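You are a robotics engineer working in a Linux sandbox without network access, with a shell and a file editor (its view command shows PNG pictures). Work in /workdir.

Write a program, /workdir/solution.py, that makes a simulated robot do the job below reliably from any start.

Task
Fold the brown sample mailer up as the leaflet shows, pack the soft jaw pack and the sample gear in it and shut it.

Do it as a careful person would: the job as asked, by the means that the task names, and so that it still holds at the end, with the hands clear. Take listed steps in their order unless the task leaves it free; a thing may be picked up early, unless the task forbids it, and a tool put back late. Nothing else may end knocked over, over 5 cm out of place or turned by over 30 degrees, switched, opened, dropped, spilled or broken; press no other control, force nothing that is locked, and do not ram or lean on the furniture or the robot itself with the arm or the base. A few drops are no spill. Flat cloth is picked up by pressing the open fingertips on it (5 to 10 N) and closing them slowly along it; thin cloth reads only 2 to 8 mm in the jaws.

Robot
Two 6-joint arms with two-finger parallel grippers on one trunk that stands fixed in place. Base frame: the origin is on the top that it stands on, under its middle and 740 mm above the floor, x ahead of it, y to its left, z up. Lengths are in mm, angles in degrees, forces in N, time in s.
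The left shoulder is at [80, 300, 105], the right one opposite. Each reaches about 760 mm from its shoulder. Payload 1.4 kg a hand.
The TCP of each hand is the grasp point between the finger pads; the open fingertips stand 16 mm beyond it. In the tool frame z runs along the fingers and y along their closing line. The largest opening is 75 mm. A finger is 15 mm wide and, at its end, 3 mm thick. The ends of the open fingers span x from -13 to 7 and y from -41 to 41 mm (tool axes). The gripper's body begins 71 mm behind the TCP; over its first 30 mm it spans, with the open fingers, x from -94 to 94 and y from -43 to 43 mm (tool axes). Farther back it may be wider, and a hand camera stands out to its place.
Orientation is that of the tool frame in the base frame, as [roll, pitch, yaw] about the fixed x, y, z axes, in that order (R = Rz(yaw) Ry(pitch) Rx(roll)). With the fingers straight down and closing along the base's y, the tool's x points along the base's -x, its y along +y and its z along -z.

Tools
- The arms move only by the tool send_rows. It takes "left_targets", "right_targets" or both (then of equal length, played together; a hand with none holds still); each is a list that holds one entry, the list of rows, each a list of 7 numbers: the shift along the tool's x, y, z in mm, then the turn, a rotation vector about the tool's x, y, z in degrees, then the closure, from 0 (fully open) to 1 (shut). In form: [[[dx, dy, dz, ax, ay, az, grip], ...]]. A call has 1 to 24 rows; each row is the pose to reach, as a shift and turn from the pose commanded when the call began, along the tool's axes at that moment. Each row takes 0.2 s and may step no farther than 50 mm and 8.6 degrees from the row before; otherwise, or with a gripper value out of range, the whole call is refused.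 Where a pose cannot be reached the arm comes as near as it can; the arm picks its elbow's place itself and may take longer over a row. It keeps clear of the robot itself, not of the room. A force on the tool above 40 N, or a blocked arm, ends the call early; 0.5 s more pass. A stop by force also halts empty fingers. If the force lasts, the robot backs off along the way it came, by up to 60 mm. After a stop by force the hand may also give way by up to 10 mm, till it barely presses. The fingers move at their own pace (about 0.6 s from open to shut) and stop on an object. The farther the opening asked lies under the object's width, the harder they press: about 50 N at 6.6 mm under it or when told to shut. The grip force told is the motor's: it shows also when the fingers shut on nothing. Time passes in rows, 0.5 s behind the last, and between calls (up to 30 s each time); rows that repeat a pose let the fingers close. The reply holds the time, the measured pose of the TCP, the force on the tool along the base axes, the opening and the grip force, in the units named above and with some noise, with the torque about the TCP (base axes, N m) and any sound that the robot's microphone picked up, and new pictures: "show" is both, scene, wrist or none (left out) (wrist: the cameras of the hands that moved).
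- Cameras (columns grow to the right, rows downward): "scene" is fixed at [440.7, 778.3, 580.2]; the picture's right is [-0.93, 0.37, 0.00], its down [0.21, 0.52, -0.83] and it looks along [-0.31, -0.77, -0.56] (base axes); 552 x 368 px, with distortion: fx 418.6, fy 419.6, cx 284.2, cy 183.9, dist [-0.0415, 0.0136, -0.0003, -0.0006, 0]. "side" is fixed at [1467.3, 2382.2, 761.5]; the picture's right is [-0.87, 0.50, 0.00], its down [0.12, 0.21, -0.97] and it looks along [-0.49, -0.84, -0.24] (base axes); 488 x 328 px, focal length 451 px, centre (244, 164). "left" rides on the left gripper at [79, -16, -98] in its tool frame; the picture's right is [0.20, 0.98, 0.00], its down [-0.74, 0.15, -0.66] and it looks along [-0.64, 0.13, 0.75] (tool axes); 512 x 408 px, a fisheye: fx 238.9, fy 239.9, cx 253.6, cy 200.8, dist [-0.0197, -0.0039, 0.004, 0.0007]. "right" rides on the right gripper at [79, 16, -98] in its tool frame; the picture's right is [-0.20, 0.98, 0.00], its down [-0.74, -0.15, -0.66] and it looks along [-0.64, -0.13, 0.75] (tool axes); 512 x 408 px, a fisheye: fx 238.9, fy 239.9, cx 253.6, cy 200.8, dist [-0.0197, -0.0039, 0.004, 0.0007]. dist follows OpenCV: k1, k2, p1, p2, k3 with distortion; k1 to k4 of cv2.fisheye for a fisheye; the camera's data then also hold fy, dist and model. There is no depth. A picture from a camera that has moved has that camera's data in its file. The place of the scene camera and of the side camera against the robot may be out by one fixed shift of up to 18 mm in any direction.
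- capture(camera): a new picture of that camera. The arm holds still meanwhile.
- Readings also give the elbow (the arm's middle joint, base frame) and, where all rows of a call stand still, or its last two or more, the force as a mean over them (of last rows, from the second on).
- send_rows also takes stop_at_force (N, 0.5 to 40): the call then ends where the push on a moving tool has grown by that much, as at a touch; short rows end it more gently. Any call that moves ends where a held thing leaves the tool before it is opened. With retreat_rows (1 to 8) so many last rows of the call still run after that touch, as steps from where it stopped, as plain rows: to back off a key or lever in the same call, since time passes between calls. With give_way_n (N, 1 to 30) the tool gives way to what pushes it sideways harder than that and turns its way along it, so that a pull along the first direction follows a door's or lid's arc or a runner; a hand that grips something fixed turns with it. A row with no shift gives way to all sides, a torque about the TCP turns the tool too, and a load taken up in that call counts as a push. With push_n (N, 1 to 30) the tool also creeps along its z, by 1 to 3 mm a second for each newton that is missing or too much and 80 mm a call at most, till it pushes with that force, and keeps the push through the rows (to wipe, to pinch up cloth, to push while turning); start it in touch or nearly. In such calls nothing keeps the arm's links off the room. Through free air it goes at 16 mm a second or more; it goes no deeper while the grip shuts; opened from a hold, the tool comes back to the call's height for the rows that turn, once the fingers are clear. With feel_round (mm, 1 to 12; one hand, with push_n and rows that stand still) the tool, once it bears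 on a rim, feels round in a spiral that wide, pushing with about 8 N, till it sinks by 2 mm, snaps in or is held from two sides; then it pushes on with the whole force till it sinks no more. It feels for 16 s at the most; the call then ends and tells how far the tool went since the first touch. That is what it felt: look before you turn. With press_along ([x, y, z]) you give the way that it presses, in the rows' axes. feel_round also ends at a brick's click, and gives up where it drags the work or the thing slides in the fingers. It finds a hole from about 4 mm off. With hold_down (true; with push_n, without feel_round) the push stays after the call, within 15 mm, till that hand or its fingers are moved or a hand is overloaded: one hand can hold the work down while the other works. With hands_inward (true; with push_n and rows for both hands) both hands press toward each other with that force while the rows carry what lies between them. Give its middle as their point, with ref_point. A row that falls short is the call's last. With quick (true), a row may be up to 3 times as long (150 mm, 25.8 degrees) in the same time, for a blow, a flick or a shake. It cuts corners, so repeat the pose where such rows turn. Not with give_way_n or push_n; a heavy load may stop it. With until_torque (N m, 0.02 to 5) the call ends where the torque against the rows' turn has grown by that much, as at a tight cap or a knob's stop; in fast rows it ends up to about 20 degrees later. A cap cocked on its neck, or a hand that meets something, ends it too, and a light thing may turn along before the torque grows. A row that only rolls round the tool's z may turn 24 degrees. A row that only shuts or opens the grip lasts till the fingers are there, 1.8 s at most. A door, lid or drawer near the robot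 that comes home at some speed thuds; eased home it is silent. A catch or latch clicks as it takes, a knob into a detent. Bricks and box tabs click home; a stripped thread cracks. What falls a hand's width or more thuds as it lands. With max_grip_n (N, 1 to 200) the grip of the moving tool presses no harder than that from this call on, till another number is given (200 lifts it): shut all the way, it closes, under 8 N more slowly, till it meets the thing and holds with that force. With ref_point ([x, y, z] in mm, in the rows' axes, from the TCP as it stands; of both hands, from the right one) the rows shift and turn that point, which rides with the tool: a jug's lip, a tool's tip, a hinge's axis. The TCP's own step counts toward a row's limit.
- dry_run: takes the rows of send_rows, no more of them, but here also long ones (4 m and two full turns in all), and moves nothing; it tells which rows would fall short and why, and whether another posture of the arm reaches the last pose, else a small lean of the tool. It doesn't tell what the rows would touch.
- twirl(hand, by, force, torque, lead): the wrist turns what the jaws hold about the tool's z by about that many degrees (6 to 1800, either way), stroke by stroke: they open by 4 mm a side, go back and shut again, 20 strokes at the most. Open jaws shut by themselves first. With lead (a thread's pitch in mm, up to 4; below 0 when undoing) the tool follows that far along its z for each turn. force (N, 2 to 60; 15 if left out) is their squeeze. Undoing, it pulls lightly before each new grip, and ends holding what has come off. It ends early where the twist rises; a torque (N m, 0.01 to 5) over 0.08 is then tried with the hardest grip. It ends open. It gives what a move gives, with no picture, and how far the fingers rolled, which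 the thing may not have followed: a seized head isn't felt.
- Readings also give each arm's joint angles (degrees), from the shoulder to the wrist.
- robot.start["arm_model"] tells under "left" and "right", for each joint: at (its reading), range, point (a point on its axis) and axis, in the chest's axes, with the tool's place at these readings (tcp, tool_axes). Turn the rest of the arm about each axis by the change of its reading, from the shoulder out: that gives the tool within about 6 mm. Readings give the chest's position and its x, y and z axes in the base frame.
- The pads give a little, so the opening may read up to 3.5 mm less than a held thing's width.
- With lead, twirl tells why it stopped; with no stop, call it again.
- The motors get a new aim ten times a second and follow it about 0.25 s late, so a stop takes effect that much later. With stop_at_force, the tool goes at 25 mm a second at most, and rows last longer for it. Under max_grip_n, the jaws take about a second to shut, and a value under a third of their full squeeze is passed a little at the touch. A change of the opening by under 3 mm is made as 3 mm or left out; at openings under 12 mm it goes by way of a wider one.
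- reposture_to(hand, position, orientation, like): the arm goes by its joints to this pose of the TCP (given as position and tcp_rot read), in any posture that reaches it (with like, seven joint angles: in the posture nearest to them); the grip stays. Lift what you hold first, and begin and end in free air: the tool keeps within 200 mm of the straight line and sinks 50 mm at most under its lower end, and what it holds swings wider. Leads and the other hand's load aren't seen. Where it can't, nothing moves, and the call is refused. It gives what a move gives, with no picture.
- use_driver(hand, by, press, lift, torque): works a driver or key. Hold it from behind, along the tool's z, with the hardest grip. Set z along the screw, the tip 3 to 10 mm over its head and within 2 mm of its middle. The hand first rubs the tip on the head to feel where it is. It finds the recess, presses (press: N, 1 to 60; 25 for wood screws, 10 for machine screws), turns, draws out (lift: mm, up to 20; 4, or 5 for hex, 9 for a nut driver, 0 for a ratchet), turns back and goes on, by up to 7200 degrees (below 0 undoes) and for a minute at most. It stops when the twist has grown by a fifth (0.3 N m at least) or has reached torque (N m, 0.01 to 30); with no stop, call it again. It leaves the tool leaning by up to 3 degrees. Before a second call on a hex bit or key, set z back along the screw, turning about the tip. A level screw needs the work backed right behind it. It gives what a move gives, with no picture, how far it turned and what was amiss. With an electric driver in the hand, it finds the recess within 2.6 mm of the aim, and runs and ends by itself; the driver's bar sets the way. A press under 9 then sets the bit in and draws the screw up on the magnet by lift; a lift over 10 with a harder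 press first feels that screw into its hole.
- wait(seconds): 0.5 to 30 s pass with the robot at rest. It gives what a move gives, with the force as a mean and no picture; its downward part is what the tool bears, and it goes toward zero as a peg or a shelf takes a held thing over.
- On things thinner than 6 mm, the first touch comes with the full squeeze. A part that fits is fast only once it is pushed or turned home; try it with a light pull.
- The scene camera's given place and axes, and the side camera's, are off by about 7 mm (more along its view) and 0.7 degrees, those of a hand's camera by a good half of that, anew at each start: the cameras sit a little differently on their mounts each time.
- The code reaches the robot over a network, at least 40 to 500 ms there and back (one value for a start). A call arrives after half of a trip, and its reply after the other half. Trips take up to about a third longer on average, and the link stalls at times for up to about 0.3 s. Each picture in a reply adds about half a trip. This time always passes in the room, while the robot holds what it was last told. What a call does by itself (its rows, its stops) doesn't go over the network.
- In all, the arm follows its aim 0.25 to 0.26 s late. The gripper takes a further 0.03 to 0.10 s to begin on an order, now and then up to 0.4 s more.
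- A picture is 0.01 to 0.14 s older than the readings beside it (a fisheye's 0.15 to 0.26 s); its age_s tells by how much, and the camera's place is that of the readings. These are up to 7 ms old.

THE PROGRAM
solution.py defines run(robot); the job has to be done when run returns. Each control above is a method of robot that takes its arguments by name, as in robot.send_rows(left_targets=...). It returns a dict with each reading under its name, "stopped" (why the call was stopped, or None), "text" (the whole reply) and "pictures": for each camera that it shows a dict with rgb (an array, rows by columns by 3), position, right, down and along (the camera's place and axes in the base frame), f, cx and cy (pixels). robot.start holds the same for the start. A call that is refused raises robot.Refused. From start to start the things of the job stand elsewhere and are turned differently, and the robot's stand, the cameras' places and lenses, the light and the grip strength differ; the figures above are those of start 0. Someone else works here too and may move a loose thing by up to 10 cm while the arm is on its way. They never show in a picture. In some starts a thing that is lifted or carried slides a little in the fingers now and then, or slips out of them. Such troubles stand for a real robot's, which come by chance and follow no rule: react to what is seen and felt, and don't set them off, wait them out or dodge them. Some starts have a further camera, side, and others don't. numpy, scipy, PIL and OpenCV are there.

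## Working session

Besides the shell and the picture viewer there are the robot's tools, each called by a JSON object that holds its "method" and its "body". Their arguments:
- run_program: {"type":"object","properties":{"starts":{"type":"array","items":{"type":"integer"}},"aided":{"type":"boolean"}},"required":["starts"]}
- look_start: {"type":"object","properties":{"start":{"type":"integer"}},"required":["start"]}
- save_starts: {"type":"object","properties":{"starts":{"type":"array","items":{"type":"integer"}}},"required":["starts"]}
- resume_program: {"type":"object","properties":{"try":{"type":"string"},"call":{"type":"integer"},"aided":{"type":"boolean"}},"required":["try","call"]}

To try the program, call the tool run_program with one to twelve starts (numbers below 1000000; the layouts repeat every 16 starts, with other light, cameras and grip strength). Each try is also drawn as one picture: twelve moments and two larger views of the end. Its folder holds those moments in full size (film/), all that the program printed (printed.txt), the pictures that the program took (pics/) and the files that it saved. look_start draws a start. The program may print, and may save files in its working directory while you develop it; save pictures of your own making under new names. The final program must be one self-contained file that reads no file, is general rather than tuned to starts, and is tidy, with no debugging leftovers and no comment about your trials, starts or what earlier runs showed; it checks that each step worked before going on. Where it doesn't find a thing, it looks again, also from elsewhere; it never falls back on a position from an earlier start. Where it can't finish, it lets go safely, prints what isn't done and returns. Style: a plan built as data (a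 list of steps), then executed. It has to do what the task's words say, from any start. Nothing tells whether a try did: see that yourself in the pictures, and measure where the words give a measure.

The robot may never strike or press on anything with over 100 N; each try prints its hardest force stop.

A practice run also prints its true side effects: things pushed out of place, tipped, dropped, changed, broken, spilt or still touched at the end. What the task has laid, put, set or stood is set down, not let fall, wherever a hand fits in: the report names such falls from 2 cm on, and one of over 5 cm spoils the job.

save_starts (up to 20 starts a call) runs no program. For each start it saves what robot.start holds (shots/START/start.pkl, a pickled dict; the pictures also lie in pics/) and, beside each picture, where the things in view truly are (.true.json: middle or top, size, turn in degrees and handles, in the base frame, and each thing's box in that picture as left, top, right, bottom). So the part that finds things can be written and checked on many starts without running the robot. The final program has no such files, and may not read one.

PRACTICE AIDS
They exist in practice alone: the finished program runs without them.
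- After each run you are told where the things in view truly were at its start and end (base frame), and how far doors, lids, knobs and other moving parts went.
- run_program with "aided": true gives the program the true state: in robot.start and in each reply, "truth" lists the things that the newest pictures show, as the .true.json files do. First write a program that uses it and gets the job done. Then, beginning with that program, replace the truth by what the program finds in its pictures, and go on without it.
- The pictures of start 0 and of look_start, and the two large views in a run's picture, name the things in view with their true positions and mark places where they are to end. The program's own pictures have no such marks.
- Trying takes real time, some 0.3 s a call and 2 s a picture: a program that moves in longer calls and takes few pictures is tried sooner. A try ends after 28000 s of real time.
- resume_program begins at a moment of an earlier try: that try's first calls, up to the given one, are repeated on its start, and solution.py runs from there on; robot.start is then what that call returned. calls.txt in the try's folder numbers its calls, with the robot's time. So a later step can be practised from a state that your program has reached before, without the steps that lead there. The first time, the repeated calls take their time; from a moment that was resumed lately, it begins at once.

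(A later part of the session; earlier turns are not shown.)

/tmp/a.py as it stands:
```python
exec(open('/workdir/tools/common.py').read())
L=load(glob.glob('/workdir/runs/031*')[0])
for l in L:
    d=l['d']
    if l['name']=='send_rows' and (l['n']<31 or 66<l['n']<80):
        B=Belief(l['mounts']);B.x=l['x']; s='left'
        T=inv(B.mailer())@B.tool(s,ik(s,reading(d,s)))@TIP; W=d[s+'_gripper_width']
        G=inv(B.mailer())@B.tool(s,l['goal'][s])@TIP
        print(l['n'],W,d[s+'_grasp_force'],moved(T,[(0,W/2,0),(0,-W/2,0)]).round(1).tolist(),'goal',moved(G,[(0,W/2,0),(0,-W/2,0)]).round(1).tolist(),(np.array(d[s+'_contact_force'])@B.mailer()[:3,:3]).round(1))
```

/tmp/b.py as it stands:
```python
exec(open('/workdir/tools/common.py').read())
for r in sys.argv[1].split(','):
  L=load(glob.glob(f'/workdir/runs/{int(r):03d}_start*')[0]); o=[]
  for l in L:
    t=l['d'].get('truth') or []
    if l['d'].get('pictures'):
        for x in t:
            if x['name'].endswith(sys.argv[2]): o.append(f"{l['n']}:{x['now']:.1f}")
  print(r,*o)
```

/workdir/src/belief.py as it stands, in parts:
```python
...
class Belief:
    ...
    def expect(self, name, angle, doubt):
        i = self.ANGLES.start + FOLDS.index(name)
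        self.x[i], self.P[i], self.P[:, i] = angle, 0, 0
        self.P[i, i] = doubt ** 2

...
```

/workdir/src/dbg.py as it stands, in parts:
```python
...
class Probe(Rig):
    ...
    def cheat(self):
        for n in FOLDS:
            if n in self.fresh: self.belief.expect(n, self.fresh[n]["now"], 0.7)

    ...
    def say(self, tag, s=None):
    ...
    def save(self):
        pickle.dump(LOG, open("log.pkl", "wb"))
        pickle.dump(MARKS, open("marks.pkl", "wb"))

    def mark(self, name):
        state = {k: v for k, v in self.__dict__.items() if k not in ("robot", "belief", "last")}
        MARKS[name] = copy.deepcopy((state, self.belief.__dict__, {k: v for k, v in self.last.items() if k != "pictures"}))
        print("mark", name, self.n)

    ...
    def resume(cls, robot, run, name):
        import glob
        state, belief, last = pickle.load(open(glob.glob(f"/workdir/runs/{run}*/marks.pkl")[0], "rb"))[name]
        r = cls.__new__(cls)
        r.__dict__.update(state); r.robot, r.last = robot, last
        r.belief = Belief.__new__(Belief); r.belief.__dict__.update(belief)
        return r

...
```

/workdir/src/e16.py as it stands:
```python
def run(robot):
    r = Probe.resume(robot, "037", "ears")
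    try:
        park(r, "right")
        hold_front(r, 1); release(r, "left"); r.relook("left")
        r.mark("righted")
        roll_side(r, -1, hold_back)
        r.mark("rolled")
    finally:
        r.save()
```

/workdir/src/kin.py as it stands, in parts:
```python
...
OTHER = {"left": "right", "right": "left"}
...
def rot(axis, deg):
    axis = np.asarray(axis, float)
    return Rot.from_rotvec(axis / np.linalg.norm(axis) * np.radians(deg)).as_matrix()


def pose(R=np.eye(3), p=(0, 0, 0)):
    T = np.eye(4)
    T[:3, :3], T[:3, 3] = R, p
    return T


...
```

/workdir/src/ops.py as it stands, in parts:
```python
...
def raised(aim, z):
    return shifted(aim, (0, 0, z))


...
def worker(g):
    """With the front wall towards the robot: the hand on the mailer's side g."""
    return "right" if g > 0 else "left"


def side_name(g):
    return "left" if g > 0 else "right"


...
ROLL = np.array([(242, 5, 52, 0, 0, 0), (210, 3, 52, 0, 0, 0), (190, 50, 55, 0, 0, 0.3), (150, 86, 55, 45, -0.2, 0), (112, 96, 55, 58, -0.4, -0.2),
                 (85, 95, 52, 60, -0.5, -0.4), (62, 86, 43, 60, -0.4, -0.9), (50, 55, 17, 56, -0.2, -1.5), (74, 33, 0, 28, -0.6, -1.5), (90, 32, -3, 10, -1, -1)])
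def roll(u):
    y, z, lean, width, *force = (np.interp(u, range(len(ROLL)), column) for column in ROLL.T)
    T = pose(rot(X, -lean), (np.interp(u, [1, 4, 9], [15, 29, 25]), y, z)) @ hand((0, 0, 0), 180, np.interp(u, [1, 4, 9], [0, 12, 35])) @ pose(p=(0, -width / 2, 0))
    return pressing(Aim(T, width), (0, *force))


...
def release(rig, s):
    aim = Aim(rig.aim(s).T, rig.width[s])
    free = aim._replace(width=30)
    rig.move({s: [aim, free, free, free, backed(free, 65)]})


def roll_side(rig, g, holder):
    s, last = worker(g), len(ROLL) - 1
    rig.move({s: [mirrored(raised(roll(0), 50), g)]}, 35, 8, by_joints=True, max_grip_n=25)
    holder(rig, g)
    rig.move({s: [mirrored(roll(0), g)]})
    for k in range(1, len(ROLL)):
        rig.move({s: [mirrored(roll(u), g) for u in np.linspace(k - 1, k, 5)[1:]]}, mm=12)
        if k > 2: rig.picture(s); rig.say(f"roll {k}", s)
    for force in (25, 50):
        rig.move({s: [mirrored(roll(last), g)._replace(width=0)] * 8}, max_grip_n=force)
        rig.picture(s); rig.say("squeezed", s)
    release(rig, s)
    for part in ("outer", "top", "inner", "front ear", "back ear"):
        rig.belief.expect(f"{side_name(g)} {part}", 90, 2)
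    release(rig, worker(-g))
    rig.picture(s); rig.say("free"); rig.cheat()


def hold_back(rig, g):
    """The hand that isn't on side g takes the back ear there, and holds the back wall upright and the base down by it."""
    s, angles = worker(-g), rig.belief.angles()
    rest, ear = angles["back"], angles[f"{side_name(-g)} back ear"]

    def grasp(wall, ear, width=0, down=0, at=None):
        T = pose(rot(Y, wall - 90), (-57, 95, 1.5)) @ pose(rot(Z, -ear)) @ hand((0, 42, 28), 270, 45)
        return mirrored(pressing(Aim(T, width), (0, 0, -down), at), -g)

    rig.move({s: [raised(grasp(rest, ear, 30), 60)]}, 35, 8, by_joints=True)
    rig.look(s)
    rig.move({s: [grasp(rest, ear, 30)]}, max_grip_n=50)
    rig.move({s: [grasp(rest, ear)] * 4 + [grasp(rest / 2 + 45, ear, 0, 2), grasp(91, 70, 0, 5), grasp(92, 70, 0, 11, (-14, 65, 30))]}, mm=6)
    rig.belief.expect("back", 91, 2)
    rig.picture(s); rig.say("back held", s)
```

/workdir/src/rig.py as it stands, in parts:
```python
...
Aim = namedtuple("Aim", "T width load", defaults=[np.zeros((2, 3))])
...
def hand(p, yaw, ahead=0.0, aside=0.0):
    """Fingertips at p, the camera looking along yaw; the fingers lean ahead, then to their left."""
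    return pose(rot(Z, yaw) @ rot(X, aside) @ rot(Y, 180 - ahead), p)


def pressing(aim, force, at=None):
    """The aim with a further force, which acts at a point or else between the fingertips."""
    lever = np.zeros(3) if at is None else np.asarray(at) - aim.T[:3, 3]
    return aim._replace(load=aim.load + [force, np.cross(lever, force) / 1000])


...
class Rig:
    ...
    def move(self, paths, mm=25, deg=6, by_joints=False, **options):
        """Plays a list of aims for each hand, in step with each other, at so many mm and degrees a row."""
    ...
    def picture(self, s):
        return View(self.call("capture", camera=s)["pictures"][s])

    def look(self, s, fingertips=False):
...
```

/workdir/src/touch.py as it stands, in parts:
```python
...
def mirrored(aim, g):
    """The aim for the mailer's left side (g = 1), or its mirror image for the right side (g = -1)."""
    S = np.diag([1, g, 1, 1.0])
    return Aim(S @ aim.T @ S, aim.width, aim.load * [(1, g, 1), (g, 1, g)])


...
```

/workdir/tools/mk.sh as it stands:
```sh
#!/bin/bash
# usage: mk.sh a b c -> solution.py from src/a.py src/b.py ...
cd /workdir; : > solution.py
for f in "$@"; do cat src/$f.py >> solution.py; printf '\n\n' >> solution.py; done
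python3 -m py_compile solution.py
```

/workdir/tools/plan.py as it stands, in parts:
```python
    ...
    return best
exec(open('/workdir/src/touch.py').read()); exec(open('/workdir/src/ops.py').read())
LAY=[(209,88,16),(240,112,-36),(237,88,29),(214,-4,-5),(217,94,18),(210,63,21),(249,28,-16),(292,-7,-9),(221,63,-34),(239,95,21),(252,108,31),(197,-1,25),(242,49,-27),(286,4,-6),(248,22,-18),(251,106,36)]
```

```bash
cd /workdir && cat src/track.py src/kin.py src/cam.py tools/opt.py tools/mock.py
```

```text
from scipy.ndimage import map_coordinates
from scipy.optimize import least_squares


def moved(T, p):
    return np.asarray(p, float) @ T[:3, :3].T + T[:3, 3]


def nudge(T, x):
    """T shifted by x[:3] (mm) and turned by x[3:] (degrees) in its own axes."""
    return T @ pose(Rot.from_rotvec(np.radians(x[3:6])).as_matrix(), x[:3])


def difference(A, B):
    """The nudge that takes A to B."""
    D = np.linalg.inv(A) @ B
    return np.r_[D[:3, 3], np.degrees(Rot.from_matrix(D[:3, :3]).as_rotvec())]


def sample(image, uv, outside=0.0):
    return map_coordinates(image, [uv[..., 1], uv[..., 0]], order=1, cval=outside)


class View(Cam):
    """A picture made ready for finding the card's edges in it."""

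    def __init__(self, pic):
        super().__init__(pic)
        rgb = cv2.GaussianBlur(self.rgb.astype(np.float32), (0, 0), 0.6)
        value = rgb.max(2)
        rgb *= 210 / np.percentile(value, 90)
        self.brown = rgb[..., 0] - 0.5 * rgb[..., 1]
        dark = (rgb.max(2) < 88).astype(np.uint8)
        dark = cv2.morphologyEx(dark, cv2.MORPH_OPEN, np.ones((5, 5), np.uint8))
        self.blind = cv2.dilate(dark, np.ones((7, 7), np.uint8)).astype(np.float32)


def edge_points(frames, eye, pick=slice(None), faces=None):
    """The cut edges of the folded card on the faces that the eye sees: places, outward normals, faces."""
    F = np.array([frames[n] for n in NAMES])[EDGE_PANEL[pick]]
    if faces is None:
        faces = np.where(((eye - F[:, :3, 3]) * F[:, :3, 2]).sum(1) > CARD / 2, CARD, 0.0)
    P = np.einsum("nij,nj->ni", F[:, :3, :3], np.c_[EDGE_XY[pick], faces]) + F[:, :3, 3]
    return P, np.einsum("nij,nj->ni", F[:, :3, :2], EDGE_NORMAL[pick]), faces


def hits(frames, eye, P):
    """Where the rays from the eye through P meet each panel, as a share of the way to P, and how deep in it."""
    share, depth = [], []
    for name in NAMES:
        back = np.linalg.inv(frames[name])
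        e, p = moved(back, eye), moved(back, P)
        t = (e[2] - CARD / 2) / np.where(abs(e[2] - p[:, 2]) < 1e-6, 1e-6, e[2] - p[:, 2])
        share.append(t)
        depth.append(np.where(t > 0, depth_inside(PANELS[name][3], e[:2] + t[:, None] * (p[:, :2] - e[:2])), -99))
    return np.array(share), np.array(depth)


def match_edges(view, T, angles, reach):
    """Seeks each visible edge across its course; T is the camera in the mailer's frame."""
    frames, eye = folded(angles), T[:3, 3]
    P, N, faces = edge_points(frames, eye)
    normals = np.array([frames[n][:3, 2] for n in NAMES])[EDGE_PANEL]
    uv = view.project(P, T)
    along = view.project(P + np.cross(N, normals), T) - uv
    n = np.c_[along[:, 1], -along[:, 0]] / np.maximum(np.linalg.norm(along, axis=1), 1e-6)[:, None]
    out = ((view.project(P + N, T) - uv) * n).sum(1)
    n *= np.sign(out)[:, None]
    share, depth = hits(frames, eye, P)
    other = np.arange(len(NAMES))[:, None] != EDGE_PANEL
    far = np.linalg.norm(P - eye, axis=1)
    hidden = (other & (depth > -1) & ((1 - share) * far > 5)).any(0)
    backed = (other & (depth > 1) & (share > 0.99)).any(0)
    seen = ~hidden & (abs(out) > 0.12) & (sample(view.blind, uv, 1.0) < 0.01)
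    steps = np.arange(-reach - 2, reach + 2.01, 0.5)
    line = uv[:, None] + n[:, None] * steps[:, None]
    profile = sample(view.brown, line)
    slope = profile[:, :-4] - profile[:, 4:]
    slope = np.where(backed[:, None], 2.5 * abs(slope), slope)
    slope[sample(view.blind, line, 1.0)[:, 2:-2] > 0.01] = 0
    j = (np.minimum(slope, 30 + 0.3 * slope) * (1 - 0.3 * (steps[2:-2] / reach) ** 2))[:, 1:-1].argmax(1) + 1
    a, b, c = (slope[np.arange(len(j)), j + k] for k in (-1, 0, 1))
    offset = steps[2:-2][j] + 0.5 * np.clip(0.5 * (a - c) / np.minimum(a - 2 * b + c, -1e-6), -1, 1)
    found = seen & (b > 18) & (a > 0) & (c > 0)
    return dict(seen=seen, found=found, at=uv + n * offset[:, None], normal=n, offset=offset, faces=faces, backed=backed)


def fit_card(view, state, cov, reaches):
    """Fits what state(x) gives, the camera in the mailer's frame and the folds, to the picture's edges."""
    x, prior = np.zeros(len(cov)), np.linalg.inv(cov)
    for reach in reaches:
        m = match_edges(view, *state(x), reach)
        ok = m["found"]

        def miss(x):
            T, angles = state(x)
            P = edge_points(folded(angles), None, ok, m["faces"][ok])[0]
            return ((view.project(P, T) - m["at"][ok]) * m["normal"][ok]).sum(1)

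        soft, r = reach / 5, miss(x)
        J = np.array([(miss(x + 0.01 * e) - r) / 0.01 for e in np.eye(len(x))]).T
        for _ in range(5):
            w = 1 / (1 + (r / soft) ** 2) / (3 * soft) ** 2
            H = J.T @ (J * w[:, None]) + prior
            x = x - np.linalg.solve(H, J.T @ (w * r) + prior @ x)
            r = miss(x)
    m = match_edges(view, *state(x), 2.5)
    good = m["found"] & (abs(m["offset"]) < 1.2)
    return dict(x=x, cov=np.linalg.inv(H), good=good, seen=m["seen"], score=good.sum() / max(m["seen"].sum(), 1), match=m)


def find_fingertips(view, mount, width):
    """Pixels of the two open fingertips; mount is the camera in the tool's frame."""
    grey = view.rgb.astype(np.float32).max(2)
    found = []
    for s in (1, -1):
        tip, root = view.project([(6, s * (width / 2 + 1.2), 15.5), (6, s * (width / 2 + 3), 0)], mount)
        way = (tip - root) / np.linalg.norm(tip - root)
        grid = np.stack(np.meshgrid(np.arange(-32, 32, 0.25), np.arange(-45, 28, 0.25)), -1)
        uv = tip + grid[..., :1] * (way[1], -way[0]) + grid[..., 1:] * way
        patch = sample(grey, uv)
        level = (np.percentile(patch[:40], 12) + np.median(patch[-120:])) / 2
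        count, labels, stats, _ = cv2.connectedComponentsWithStats((patch < level).astype(np.uint8))
        if count < 2:
            return None
        finger = labels == 1 + stats[1:, cv2.CC_STAT_AREA].argmax()
        last = np.nonzero(finger.any(1))[0].max()
        if not finger[0].any() or not 40 < last < len(patch) - 8:
            return None
        middle = int(round(np.nonzero(finger[last - 10:last + 1])[1].mean()))
        found.append(uv[last, middle])
    return np.array(found)
import numpy as np
from scipy.spatial.transform import Rotation as Rot

SIDES = ("left", "right")
OTHER = {"left": "right", "right": "left"}
SIGN = {"left": 1.0, "right": -1.0}


def rot(axis, deg):
    axis = np.asarray(axis, float)
    return Rot.from_rotvec(axis / np.linalg.norm(axis) * np.radians(deg)).as_matrix()


def pose(R=np.eye(3), p=(0, 0, 0)):
    T = np.eye(4)
    T[:3, :3], T[:3, 3] = R, p
    return T


def rpy(R):
    return Rot.from_matrix(R[:3, :3]).as_euler("xyz", degrees=True)


def from_rpy(p, angles):
    return pose(Rot.from_euler("xyz", angles, degrees=True).as_matrix(), p)


X, Y, Z = np.eye(3)
LO = np.array([-148, -88, 2, -88, 2, -118.0])
HI = np.array([173, 118, 175, 88, 178, 118.0])


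def fk(side, q, links=False):
    s = SIGN[side]
    T = pose(rot(Z, -s * q[0]), (60, 300 * s, 105)) @ pose(rot(Y, q[1]), (20, 0, 0))
    P = [T]
    T = T @ pose(rot(Y, q[2]), (0, 0, 264)); P.append(T)
    T = T @ pose(rot(Y, q[3]), (-60, 0, 245)); P.append(T)
    T = T @ pose(rot(X, -s * (q[4] - 90)), (0, 0, 74)); P.append(T)
    T = T @ pose(rot(Z, -s * q[5])); P.append(T)
    T = T @ pose(p=(44, 0, 166.3))
    return (T, P) if links else T


def ik(side, T):
    s = SIGN[side]
    W = T[:3, 3] - T[:3, :3] @ (44, 0, 166.3) - (60, 300 * s, 105)
    yaw = np.degrees(np.arctan2(W[1], W[0]))
    R = rot(Z, -yaw) @ T[:3, :3]
    pitch = np.degrees(np.arctan2(R[0, 2], R[2, 2])) % 360
    swing = -np.degrees(np.arcsin(R[1, 2]))
    Q = (rot(Y, pitch) @ rot(X, swing)).T @ R
    roll = np.degrees(np.arctan2(Q[1, 0], Q[0, 0]))
    r = np.hypot(W[0], W[1]) - 20 - 74 * np.sin(np.radians(pitch))
    h = W[2] - 74 * np.cos(np.radians(pitch))
    a, b = 264.0, np.hypot(245, 60)
    c = (r * r + h * h - a * a - b * b) / (2 * a * b)
    if abs(c) > 1:
        return None
    bend = np.arccos(c)
    q2 = np.degrees(np.arctan2(r, h) - np.arctan2(b * np.sin(bend), a + b * np.cos(bend)))
    q3 = np.degrees(bend + np.arctan2(60, 245))
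    return np.array([-s * yaw, q2, q3, pitch - q2 - q3, 90 - s * swing, -s * roll])


def jacobian(side, q, p=None):
    """Shift (mm) and turn (rad) of the point p (the TCP if None) per radian of each joint."""
    s = SIGN[side]
    T, P = fk(side, q, True)
    p = T[:3, 3] if p is None else p
    axes = [-s * Z, P[0][:3, 1], P[1][:3, 1], P[2][:3, 1], -s * P[3][:3, 0], -s * P[4][:3, 2]]
    points = [np.array([60, 300 * s, 0])] + [F[:3, 3] for F in P]
    return np.array([np.r_[np.cross(a, p - o), a] for a, o in zip(axes, points)]).T
import cv2


class Cam:
    """A picture with its lens and its place (T: camera frame in the base frame)."""

    def __init__(self, pic):
        self.rgb = np.asarray(pic["rgb"])
        R = np.c_[pic["right"], pic["down"], pic["along"]]
        u, _, vt = np.linalg.svd(R)
        self.T = pose(u @ vt, pic["position"])
        self.f = np.array([pic["f"], pic.get("fy", pic["f"])], float)
        self.c = np.array([pic["cx"], pic["cy"]], float)
        self.k = np.zeros(5)
        k = np.asarray(pic.get("dist", []), float)
        self.k[:len(k)] = k
        self.fisheye = pic.get("model") == "fisheye"
        self.h, self.w = self.rgb.shape[:2]

    def pixel(self, P):
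        """Pixels of points given in the camera's frame."""
        k = self.k
        if self.fisheye:
            r = np.maximum(np.hypot(P[..., 0], P[..., 1]), 1e-9)
            t = np.arctan2(r, P[..., 2])
            t2 = np.minimum(t * t, 2.5)
            xy = P[..., :2] * (t * (1 + t2 * (k[0] + t2 * (k[1] + t2 * (k[2] + t2 * k[3])))) / r)[..., None]
        else:
            z = np.maximum(P[..., 2], 1e-3)
            x, y = P[..., 0] / z, P[..., 1] / z
            r2 = np.minimum(x * x + y * y, 2.0)
            g = 1 + r2 * (k[0] + r2 * (k[1] + r2 * k[4]))
            xy = np.stack([x * g + 2 * k[2] * x * y + k[3] * (r2 + 2 * x * x), y * g + k[2] * (r2 + 2 * y * y) + 2 * k[3] * x * y], -1)
        return xy * self.f + self.c

    def project(self, P, T=None):
        T = self.T if T is None else T
        return self.pixel((np.asarray(P, float) - T[:3, 3]) @ T[:3, :3])

    def ray(self, uv):
        """Unit rays in the camera's frame."""
        want = (np.asarray(uv, float) - self.c) / self.f
        xy = want.copy()
        for _ in range(8):
            if self.fisheye:
                t = np.maximum(np.linalg.norm(xy, axis=-1, keepdims=True), 1e-9)
                P = np.concatenate([xy * np.sin(t) / t, np.cos(t)], -1)
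            else:
                P = np.concatenate([xy, np.ones_like(xy[..., :1])], -1)
            xy = xy + want - (self.pixel(P) - self.c) / self.f
        return P / np.linalg.norm(P, axis=-1, keepdims=True)

    def on_level(self, uv, z, T=None):
        T = self.T if T is None else T
        d = self.ray(uv) @ T[:3, :3].T
        return T[:3, 3] + d * ((z - T[2, 3]) / d[..., 2:])
"""fast signed clearances + a small CMA optimiser. keys = [(aims{side:Aim}, angles, skip{side:panels})]"""
exec(open('/workdir/tools/plan.py').read())
from scipy.spatial import ConvexHull
_FZ=np.array([(x,y*np.interp(z,[-62,-40,-20,0,16],[24,21,12,6,2.5]),z) for z in(-62,-50,-40,-20,0,16) for x in(np.interp(z,[-50,-40,-20,0,16],[-92,-62,-35,-17,-4]),7) for y in(0,1)])
def _hull(P):
    e=ConvexHull(P).equations; return e[np.unique(e.round(3),axis=0,return_index=True)[1]]
_H=[_hull(_FZ[(_FZ[:,2]>=a)&(_FZ[:,2]<=b)]) for a,b in((-20,16),(-40,-20),(-62,-40))]
def sd_box(p,lo,hi):
    d=np.maximum(np.array(lo)-p,p-np.array(hi)); return np.sqrt((np.maximum(d,0)**2).sum(1))+np.minimum(d.max(1),0)
def sd_cyl(p,a,b,r):
    a=np.array(a,float); u=np.array(b,float)-a; L=np.sqrt(u@u); u/=L; v=p-a; t=v@u
    d1=np.sqrt(np.maximum((v*v).sum(1)-t*t,0))-r; d2=abs(t-L/2)-L/2
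    return np.hypot(np.maximum(d1,0),np.maximum(d2,0))+np.minimum(np.maximum(d1,d2),0)
loc=lambda F,p:(p-F[:3,3])@F[:3,:3]
_C=dict(f=_F[::7],plate=shell((-94,7),(-45,45),(-86,-62),16),cyl=cyl((-44,0,-86),(-44,0,-195),29,25)[::2],cam=shell((72,96),(-12,12),(-120,-96),24),motor=cyl((-30,0,74),(-100,0,74),32,30)[::2],pitch=cyl((0,-35,0),(0,35,0),32,35)[::2],fore=cyl((-60,0,40),(-60,0,245),28,40)[::3])
class Arm:
    def __init__(a,s,aim,M):
        a.s=s; a.T=M@aim.T@inv(TIP); a.q=ik(s,a.T); a.o=aim.width/2
        if a.q is None: return
        a.P=fk(s,a.q,True)[1]; cy=-16*SIGN[s]
        a.fing=tr(a.T,np.r_[_C['f']+(0,a.o,0),(_C['f']+(0,a.o,0))*(1,-1,1)])
        a.hand=tr(a.T,np.r_[_C['plate'],_C['cam']+(0,cy,0)])
        a.body=np.r_[a.hand,tr(a.T,_C['cyl']),tr(a.P[2],np.r_[_C['motor'],_C['pitch']])]; a.fore=tr(a.P[1],_C['fore'])
    def fingers(a,p):
        p=loc(a.T,p); p[:,1]=abs(p[:,1])-a.o
        return np.min([(p@h[:,:3].T+h[:,3]).max(1) for h in _H],0)
    def rest(a,p):
        t=loc(a.T,p); w=loc(a.P[2],p); cy=-16*SIGN[a.s]
        return dict(plate=sd_box(t,(-94,-45,-86),(7,45,-62)).min(),cyl=sd_cyl(t,(-44,0,-86),(-44,0,-195),29).min(),cam=min(sd_box(t,(72,cy-12,-120),(96,cy+12,-96)).min(),sd_cyl(t,(-15,0,-120),(84,cy,-108),6).min()),
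            motor=min(sd_cyl(w,(-30,0,74),(-100,0,74),32).min(),sd_cyl(w,(0,-35,0),(0,35,0),32).min()),fore=sd_cyl(loc(a.P[1],p),(-60,0,40),(-60,0,245),28).min())
def _pts(o,st=9):
    g=box((o[:,0].min(),o[:,0].max()),(o[:,1].min(),o[:,1].max()),(1.5,1.5),14)[::2]; g=g[depth_inside(o,g[:,:2])>2]
    e=np.vstack([np.linspace(a,b,int(np.linalg.norm(b-a)/6)+2)[:-1] for a,b in zip(o,np.roll(o,-1,0))]); return np.r_[g,np.c_[e,np.full(len(e),1.5)]]
_PTS={n:_pts(PANELS[n][3]) for n in NAMES}; _LAB=np.concatenate([[i]*len(_PTS[n]) for i,n in enumerate(NAMES)]); _CACHE={}
def card(angles,M):
    k=(tuple(sorted(angles.items())),M.tobytes())
    if k not in _CACHE:
        if len(_CACHE)>3000: _CACHE.clear()
        F=folded(angles); P=np.vstack([tr(M@F[n],_PTS[n]) for n in NAMES]); up=P[:,2]>4.5; _CACHE[k]=P[up],_LAB[up]
    return _CACHE[k]
def margins(aims,angles,M,skip=()):
    o={}; A={s:Arm(s,a,M) for s,a in aims.items()}; P,lab=card(angles,M)
    for s,a in A.items():
        c=s[0]
        if a.q is None: return {c+'reach':-100-np.linalg.norm(a.T[:3,3]-a.T[:3,2]*166-(60,300*SIGN[s],105))/10}
        m=np.minimum(a.q-LO,HI-a.q)-(0,0,15,0,10,0); o[f'{c}:q{m.argmin()+1}']=m.min()*1.5
        o[c+':floor']=a.body[:,2].min()-3
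        B=np.r_[a.body,a.fing]; o[c+':pole']=(np.hypot(B[:,0],B[:,1])-np.where(B[:,2]<80,46,20)).min()-5
        o[c+':base']=np.hypot(np.maximum(np.hypot(B[:,0]-60,abs(B[:,1])-300)-45,0),np.maximum(B[:,2]-140,0)).min()-12
        H=np.r_[a.hand,a.fing]; o[c+':self']=min(sd_cyl(loc(a.P[1],H),(-60,0,40),(-60,0,245),28).min(),sd_cyl(loc(a.P[0],H),(0,0,0),(0,0,264),35).min())-5
        if len(P):
            r=a.rest(P); k=min(r,key=r.get); o[f'{c}:{k}/card']=r[k]-1.5
            keep=~np.isin(lab,[NAMES.index(n) for n in skip]); keep&=((P-a.T[:3,3])**2).sum(1)<130**2
            if keep.any(): d=a.fingers(P[keep]); o[f'{c}:fing/{NAMES[lab[keep][d.argmin()]]}']=(d.min()-1.5)*1.7
    if len(A)==2:
        l,r=A.values(); v=[]
        for a,b in((l,r),(r,l)):
            B=np.r_[b.body,b.fing,b.fore]; v+=[*a.rest(B).values(),a.fingers(b.fing).min()]
        o['hh']=min(v)-10
    return o
def worst(keys,Ms,show=False):
    v=[]
    for aims,ang,skip in keys:
        o={}
        for M in Ms:
            for k,x in margins(aims,ang,M,skip).items(): o[k]=min(x,o.get(k,1e9))
        v+=list(o.values())
        if show: print('   ',' '.join(f'{k}={x:.0f}' for k,x in sorted(o.items(),key=lambda t:t[1])[:4]),*[a.T[:3,3].round() for a in aims.values()])
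    v=np.array(v); m=v.min(); return m-4*np.log(np.exp(-(np.minimum(v,30)-m)/4).sum())*0.5,m
def cma(f,x0,sd,iters=40,lam=16,seed=0):
    rng=np.random.default_rng(seed); n=len(x0); m=np.array(x0,float); sd=np.array(sd,float); C=np.eye(n); mu=lam//2; w=np.log(mu+.5)-np.log(np.arange(1,mu+1)); w/=w.sum(); me=1/(w@w); sg=1.; ps=np.zeros(n); cs=(me+2)/(n+me+5); cm=min(.4,2*me/(n*n+me)+.05); best=(f(m),m)
    for it in range(iters):
        A=np.linalg.cholesky(C); z=rng.normal(size=(lam,n)); y=z@A.T; X_=m+sg*y*sd; v=np.array([f(x) for x in X_]); o=np.argsort(-v)[:mu]
        if v[o[0]]>best[0]: best=(v[o[0]],X_[o[0]])
        m=m+sg*(w@y[o])*sd; C=(1-cm)*C+cm*(y[o].T*w)@y[o]; ps=(1-cs)*ps+np.sqrt(cs*(2-cs)*me)*(w@z[o]); sg*=np.exp(cs/1.5*(np.linalg.norm(ps)/np.sqrt(n)-1))
    return best
def tune(make,spec,Ms,iters=30,seed=0,pen=None,show=True):
    """spec: name -> (start, sd, lo, hi); make(**params) -> keys"""
    names=list(spec); S=np.array([spec[n] for n in names],float)
    def f(x):
        c=np.clip(x,S[:,2],S[:,3]); p=dict(zip(names,c))
        try: k=make(**p)
        except ValueError: return -500
        return worst(k,Ms)[0]-3*(((x-c)/S[:,1])**2).sum()-(pen(**p) if pen else 0)
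    v,x=cma(f,S[:,0],S[:,1],iters,seed=seed); p={n:int(round(a)) for n,a in zip(names,np.clip(x,S[:,2],S[:,3]))}
    print(round(worst(make(**p),Ms)[1]),p,flush=True)
    if show: worst(make(**p),Ms,True)
    return p
def tip_slope(aim,angles,name,lead=0):
    """by how many degrees the finger's upper part stands off the panel it touches"""
    o=aim.width/2; P=np.vstack([FINGER*(1,k,1)+(0,k*o,0) for k in ((1,-1) if not lead else (lead,))]); h=-P[:,2]
    P=moved(inv(folded(angles)[name])@aim.T,P); m=(h>7)&(depth_inside(PANELS[name][3],P[:,:2])>-4); t=h<1
    return np.degrees(np.arcsin(np.clip((P[t,2].max()-P[m,2])/h[m],-1,1))).min() if m.any() else 40
"""Kinematic mock: checks every intended row (true pose) for limits and clearances. usage: mock.py start [v]"""
exec(open('/workdir/tools/opt.py').read())
class Mock:
    class Refused(Exception): pass
    def __init__(s,n):
        s.start=pickle.load(open(f'/workdir/shots/{n}/start.pkl','rb'))
        s.start['truth']=json.load(open(f'/workdir/shots/{n}/pics/000_scene.true.json'))['things']
        s.T={h:from_rpy(s.start[h+'_position'],s.start[h+'_tcp_rot']) for h in SIDES}; s.g={h:0 for h in SIDES}; s.t=0; s.n=0
    def rep(s):
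        s.n+=1
        d=dict(s.start); d['time']=round(s.t,1)
        for h in SIDES:
            d[h+'_position']=list(s.T[h][:3,3]); d[h+'_tcp_rot']=list(rpy(s.T[h])); d[h+'_gripper_width']=75*(1-s.g[h])
        return d
    def reposture_to(s,hand,position,orientation,**k):
        s.T[hand]=from_rpy(position,orientation); return s.rep()
    def send_rows(s,left_targets=None,right_targets=None,**k):
        for h,r in (('left',left_targets),('right',right_targets)):
            if r: n=len(r[0]); r=r[0][-1]; s.T[h]=s.T[h]@pose(Rot.from_rotvec(np.radians(r[3:6])).as_matrix(),r[:3]); s.g[h]=r[6]
        s.t+=.5+.2*n
        return s.rep()
    def capture(s,camera): return s.rep()
    def wait(s,seconds):
        d=s.rep(); s.t+=seconds
        for h in SIDES:
            if 38<d[h+'_gripper_width']<46: d[h+'_gripper_width']=57
        return d
    def dry_run(s,**k): return s.rep()
def instrument(G,m,LIM=8):
    R=G['Rig']; move,command=R.move,R.command; Q={}
    def cmd(self,s,q,load):
        Q.setdefault(s,[]).append(q); return command(self,s,q,load)
    def mv(self,paths,*a,**k):
        Q.clear(); w0=dict(self.width); out=move(self,paths,*a,**k); M=self.belief.mailer(); ang={n:round(v) for n,v in self.belief.angles().items()}; W={}
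        transit=k.get('by_joints') or (len(a)>2 and a[2])
        for i in range(len(next(iter(Q.values())))):
            aims={s:Aim(inv(M)@self.belief.tool(s,Q[s][i] if s in Q else self.goal[s])@TIP,max(self.width[s],w0[s] if i<3 else 0)) for s in SIDES}
            for key,v in margins(aims,ang,M).items():
                if key!='hh' and key[0] not in [s[0] for s in Q]: continue
                if ('fing' in key and not transit) or v>=LIM or ('card' in key and a[:2]==(20,6)): continue
                W[key]=min(W.get(key,99),round(v))
        if W:
            f=sys._getframe(1); sys.stderr.write(f'call {m.n} {f.f_back.f_code.co_name}>{f.f_code.co_name}:{f.f_lineno} {"T" if transit else ""} {W}\n')
        return out
    R.move,R.command=mv,cmd
    R.look=lambda s,*a,**k:s.call("capture",camera="left") and dict(score=1,x=np.zeros(22)); R.picture=lambda s,*a,**k:s.call('capture',camera='left') and None
    if 'Probe' in G:
        P=G['Probe']; P.cheat=lambda s:None; P.relook=lambda s,*a:[s.call("capture",camera="left") for _ in "ab"]; old=P.resume
        def resume(robot,*a):
            r=old(robot,*a); m.T=dict(r.sent); m.g={h:1-r.width[h]/75 for h in SIDES}; m.n=r.n; return r
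        P.resume=resume
if __name__=='__main__':
    os.chdir('/tmp'); G={'__name__':'sol'}; exec(open('/workdir/solution.py').read(),G)
    if len(sys.argv)<3: G['print']=lambda *a,**k:None
    m=Mock(int(sys.argv[1])); instrument(G,m)
    G['run'](m); print('mock done',m.n,'calls',round(m.t),'s')
```

```bash
cd /workdir && python3 tools/show.py 41 3 1.2 188 193 195 197 201 212 && ls runs/041_start4/pics | tail -20
```

```text
239_left.json
239_left.png
241_left.json
241_left.png
244_left.json
244_left.png
246_left.json
246_left.png
248_left.json
248_left.png
250_left.json
250_left.png
252_left.json
252_left.png
254_left.json
254_left.png
256_left.json
256_left.png
260_left.json
260_left.png
```

View /workdir/pics/m.png

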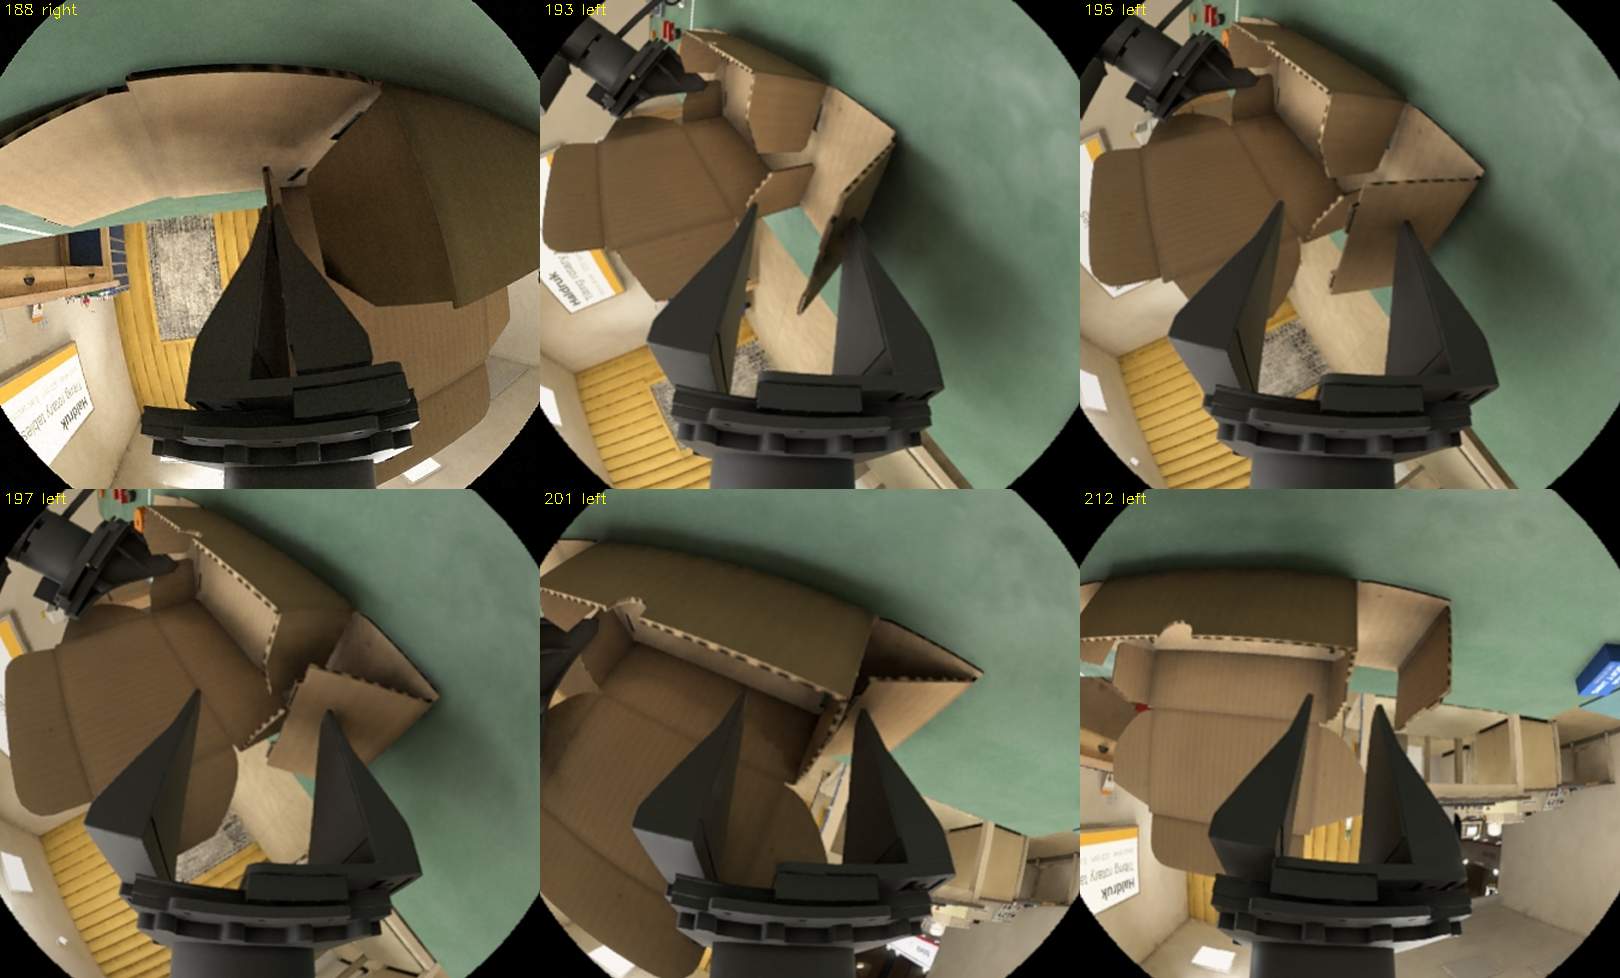

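View /workdir/runs/041_start4/film.png

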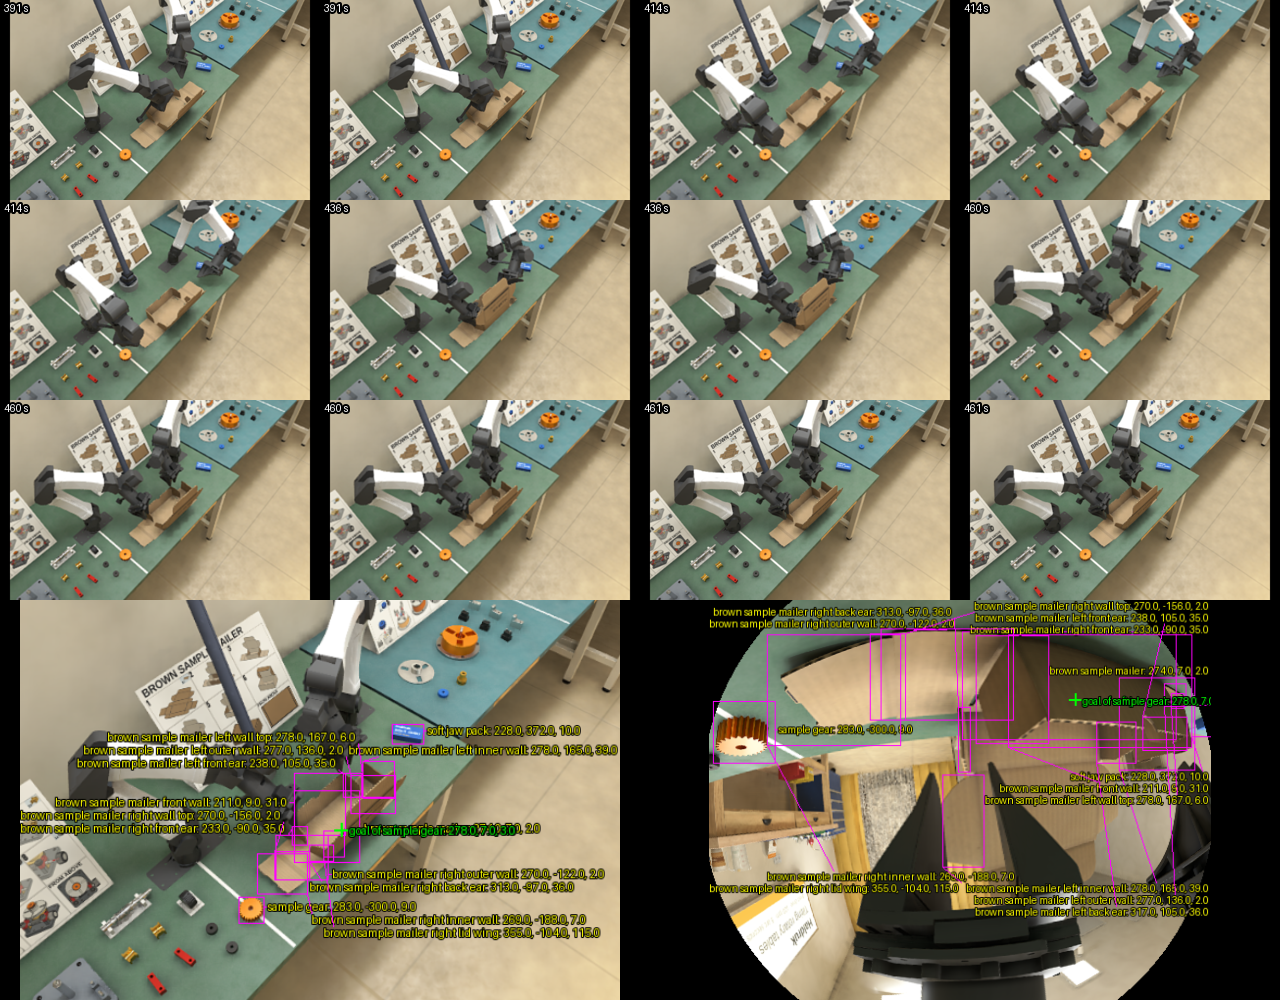

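```bash
cd /workdir && python3 - <<'E'
s=open('src/ops.py').read()
a=s.index('def roll_side'); 
s=s[:a]+'''def roll_side(rig, g, holder):
    s, last = worker(g), len(ROLL) - 1
    rig.move({s: [mirrored(raised(roll(0), 50), g)]}, 35, 8, by_joints=True, max_grip_n=25)
    upright = holder(rig, g)
    rig.move({s: [mirrored(roll(0), g)]})
    for k in range(1, len(ROLL)):
        rig.move({s: [mirrored(roll(u), g) for u in np.linspace(k - 1, k, 5)[1:]]}, mm=12)
        if k == 5: rig.move({OTHER[s]: upright}, mm=6)
        if k > 2: rig.picture(s); rig.say(f"roll {k}", s)
    for force in (25, 50):
        rig.move({s: [mirrored(roll(last), g)._replace(width=0)] * 8}, max_grip_n=force)
        rig.picture(s); rig.say("squeezed", s)
    release(rig, s)
    for part in ("outer", "top", "inner", "front ear", "back ear"):
        rig.belief.expect(f"{side_name(g)} {part}", 90, 2)
    release(rig, worker(-g))
    rig.picture(s); rig.say("free"); rig.cheat()


def hold_back(rig, g):
    """The hand that isn't on side g takes the back ear there, and holds the back wall upright and the base down by it."""
    s, angles = worker(-g), rig.belief.angles()
    rest, ear = angles["back"], angles[f"{side_name(-g)} back ear"]

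    def grasp(wall, ear, width=0, down=0, at=None):
        T = pose(rot(Y, wall - 90), (-57, 95, 1.5)) @ pose(rot(Z, -ear)) @ hand((0, 42, 28), 270, 45)
        return mirrored(pressing(Aim(T, width), (0, 0, -down), at), -g)

    rig.move({s: [raised(grasp(rest, ear, 30), 60)]}, 35, 8, by_joints=True)
    rig.look(s)
    rig.move({s: [grasp(rest, ear, 30)]}, max_grip_n=50)
    rig.move({s: [grasp(rest, ear)] * 4 + [grasp(76, ear, 0, 5, (-57, 95, 0))]}, mm=6)
    rig.belief.expect("back", 91, 2)
    rig.picture(s); rig.say("back held", s)
    return [grasp(90, 70, 0, 5), grasp(91, 70, 0, 9, (-24, 65, 30))]
'''
open('src/ops.py','w').write(s)
open('src/e17.py','w').write('''def run(robot):
    r = Probe.resume(robot, "041", "righted")
    try:
        roll_side(r, -1, hold_back)
        r.mark("rolled")
    finally:
        r.save()
''')
E
tools/mk.sh kin cam model track belief rig touch dbg ops e17; grep -n "" runs/041_start4/calls.txt | sed -n '1,3p;178,186p'
```

```text
1:1 1.0 s reposture_to
2:2 2.1 s reposture_to
3:3 6.0 s send_rows
178:178 404.6 s send_rows
179:179 405.2 s capture
180:180 408.2 s send_rows
181:181 408.7 s capture
182:182 409.4 s capture
183:183 413.7 s send_rows
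184:184 416.3 s send_rows
185:185 417.0 s capture
186:186 418.9 s send_rows
```

{"method": "resume_program", "body": {"try": "041_start4", "call": 182, "aided": true}}

```text
start 4: the program ran to its end; ended at 461 s after 31 calls; force stops 0; side effects: none; picture: runs/042_start4/film.png
truly, at the start (base frame, mm): brown sample mailer middle [217.0, 94.0, 2.0], turned 108.0 degrees; soft jaw pack middle [228.0, 372.0, 10.0], turned 27.0 degrees; brown sample mailer inside top [213.0, 93.0, 3.0], turned 108.0 degrees; sample gear middle [283.0, -300.0, 9.0], turned 20.0 degrees; thumb nut middle [315.0, -388.0, 7.0], turned 90.0 degrees; brown sample mailer right front ear middle [260.0, 235.0, 2.0], turned to -0.0 degrees (shut 90.0, open 0.0); thumb nut middle [250.0, -388.0, 7.0], turned 90.0 degrees; brown sample mailer front wall middle [299.0, 122.0, 2.0], turned to 0.0 degrees (shut 90.0, open 0.0); saddle clamp middle [255.0, -468.0, 8.0], turned 97.0 degrees; brown sample mailer right outer wall middle [176.0, 216.0, 2.0], turned to 0.0 degrees (shut 90.0, open 0.0); brown sample mailer right wall top middle [166.0, 248.0, 2.0], turned to -0.0 degrees (shut 90.0, open 0.0); ribbed hand grip middle [165.0, -379.0, 24.0], turned 90.0 degrees; brown sample mailer left inner wall middle [279.0, -92.0, 2.0], turned to 0.0 degrees (shut 90.0, open 0.0); brown sample mailer right inner wall middle [155.0, 280.0, 2.0], turned to 0.0 degrees (shut 90.0, open 0.0); knob holder middle [165.0, -378.0, 4.0], turned 90.0 degrees; brown sample mailer left wall top middle [269.0, -60.0, 2.0], turned to 0.0 degrees (shut 90.0, open 0.0)
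truly, at the end (base frame, mm): brown sample mailer middle [247.0, -15.0, 2.0], turned -74.0 degrees; soft jaw pack middle [228.0, 372.0, 10.0], turned 27.0 degrees; brown sample mailer inside top [251.0, -14.0, 3.0], turned -74.0 degrees; sample gear middle [283.0, -300.0, 9.0], turned 20.0 degrees; brown sample mailer left inner wall middle [217.0, 93.0, 70.0], turned to 64.4 degrees (shut 90.0, open 0.0); brown sample mailer right front ear middle [237.0, -119.0, 35.0], turned to 83.1 degrees (shut 90.0, open 0.0); brown sample mailer left wall top middle [210.0, 118.0, 52.0], turned to 35.0 degrees (shut 90.0, open 0.0); brown sample mailer left front ear middle [185.0, 68.0, 35.0], turned to 85.8 degrees (shut 90.0, open 0.0); brown sample mailer left outer wall middle [216.0, 99.0, 25.0], turned to 50.3 degrees (shut 90.0, open 0.0); brown sample mailer left back ear middle [260.0, 92.0, 36.0], turned to 80.4 degrees (shut 90.0, open 0.0); brown sample mailer right back ear middle [313.0, -99.0, 36.0], turned to 80.7 degrees (shut 90.0, open 0.0); brown sample mailer left lid wing middle [300.0, 114.0, 114.0], turned to -1.4 degrees (shut 90.0, open 0.0); brown sample mailer right outer wall middle [282.0, -139.0, 2.0], turned to 0.6 degrees (shut 90.0, open 0.0); brown sample mailer right wall top middle [291.0, -172.0, 2.0], turned to -0.3 degrees (shut 90.0, open 0.0); brown sample mailer front wall middle [187.0, -31.0, 31.0], turned to 78.8 degrees (shut 90.0, open 0.0); brown sample mailer right lid wing middle [359.0, -97.0, 114.0], turned to -1.4 degrees (shut 90.0, open 0.0)
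truly, parts that move: brown sample mailer right front ear turns from 90 (shut) to 0 (open) degrees: -0 at the start, -0 to 83.1 on the way, 83.1 at the end; brown sample mailer front wall turns from 90 (shut) to 0 (open) degrees: 0 at the start, 0 to 90.7 on the way, 78.8 at the end; brown sample mailer right outer wall turns from 90 (shut) to 0 (open) degrees: 0 at the start, 0 to 2.4 on the way, 0.6 at the end; brown sample mailer right wall top turns from 90 (shut) to 0 (open) degrees: -0 at the start, -1.2 to -0 on the way, -0.3 at the end; brown sample mailer left inner wall turns from 90 (shut) to 0 (open) degrees: 0 at the start, 0 to 110.4 on the way, 64.4 at the end; brown sample mailer right inner wall turns from 90 (shut) to 0 (open) degrees: 0 at the start, 0 to 11.1 on the way, 11.1 at the end; brown sample mailer left wall top turns from 90 (shut) to 0 (open) degrees: 0 at the start, -1.3 to 67 on the way, 35 at the end; brown sample mailer left front ear turns from 90 (shut) to 0 (open) degrees: 85.8 at the start, 85.7 to 90.1 on the way, 85.8 at the end
188 back held: r(-21,103,34) e(3,1,-5) w2.1/55 F(-1,-1,3) M(278, 5, 179, 0) back=75 lbe=80
193 roll 3: l(26,-163,65) e(1,-1,-3) w44.7/0 F(-0,-2,-1) M(272, -2, 183, 1) lbe=85 ro=40 rt=10 ri=27
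195 roll 4: l(30,-129,71) e(1,0,-1) w57.6/0 F(-0,-2,2) M(262, -10, 189, 2) lo=2 lbe=91 ro=61 rt=7 ri=22
198 roll 5: l(31,-103,70) e(2,0,-2) w60.4/0 F(-0,-2,-0) M(258, -14, 190, 0) lo=1 lfe=77 lbe=82 ro=80 rt=5 ri=20 rbe=89 rw=-3
200 roll 6: l(28,-88,63) e(0,-4,-2) w60.4/0 F(2,-4,1) M(264, -18, 187, 0) lfe=76 ro=90 rt=8 ri=22 rfe=90 rw=-1
202 roll 7: l(19,-78,58) e(-8,-1,11) w57.0/0 F(4,-8,7) M(268, -20, 185, 0) ro=88 rt=67 ri=31
204 roll 8: l(1,-69,57) e(-24,19,24) w29.5/0 F(3,-10,7) M(279, -24, 180, 1) lfe=72 lbe=79 rt=63 ri=81
206 roll 9: l(3,-65,55) e(-22,30,23) w11.8/9 F(-0,-5,5) M(277, -23, 181, 0) ro=89 ri=103
208 squeezed: l(3,-65,55) e(-22,30,23) w10.9/26 F(1,-6,4) lfe=70 lbe=77 rt=60 ri=108
210 squeezed: l(4,-65,55) e(-21,30,23) w10.7/48 F(-1,-5,6) ri=110
213 free: M(247, -15, 196, 0) lfe=83 lbe=81 ro=50 rt=35 ri=64 rfe=86 rbe=80
mark rolled 213
```

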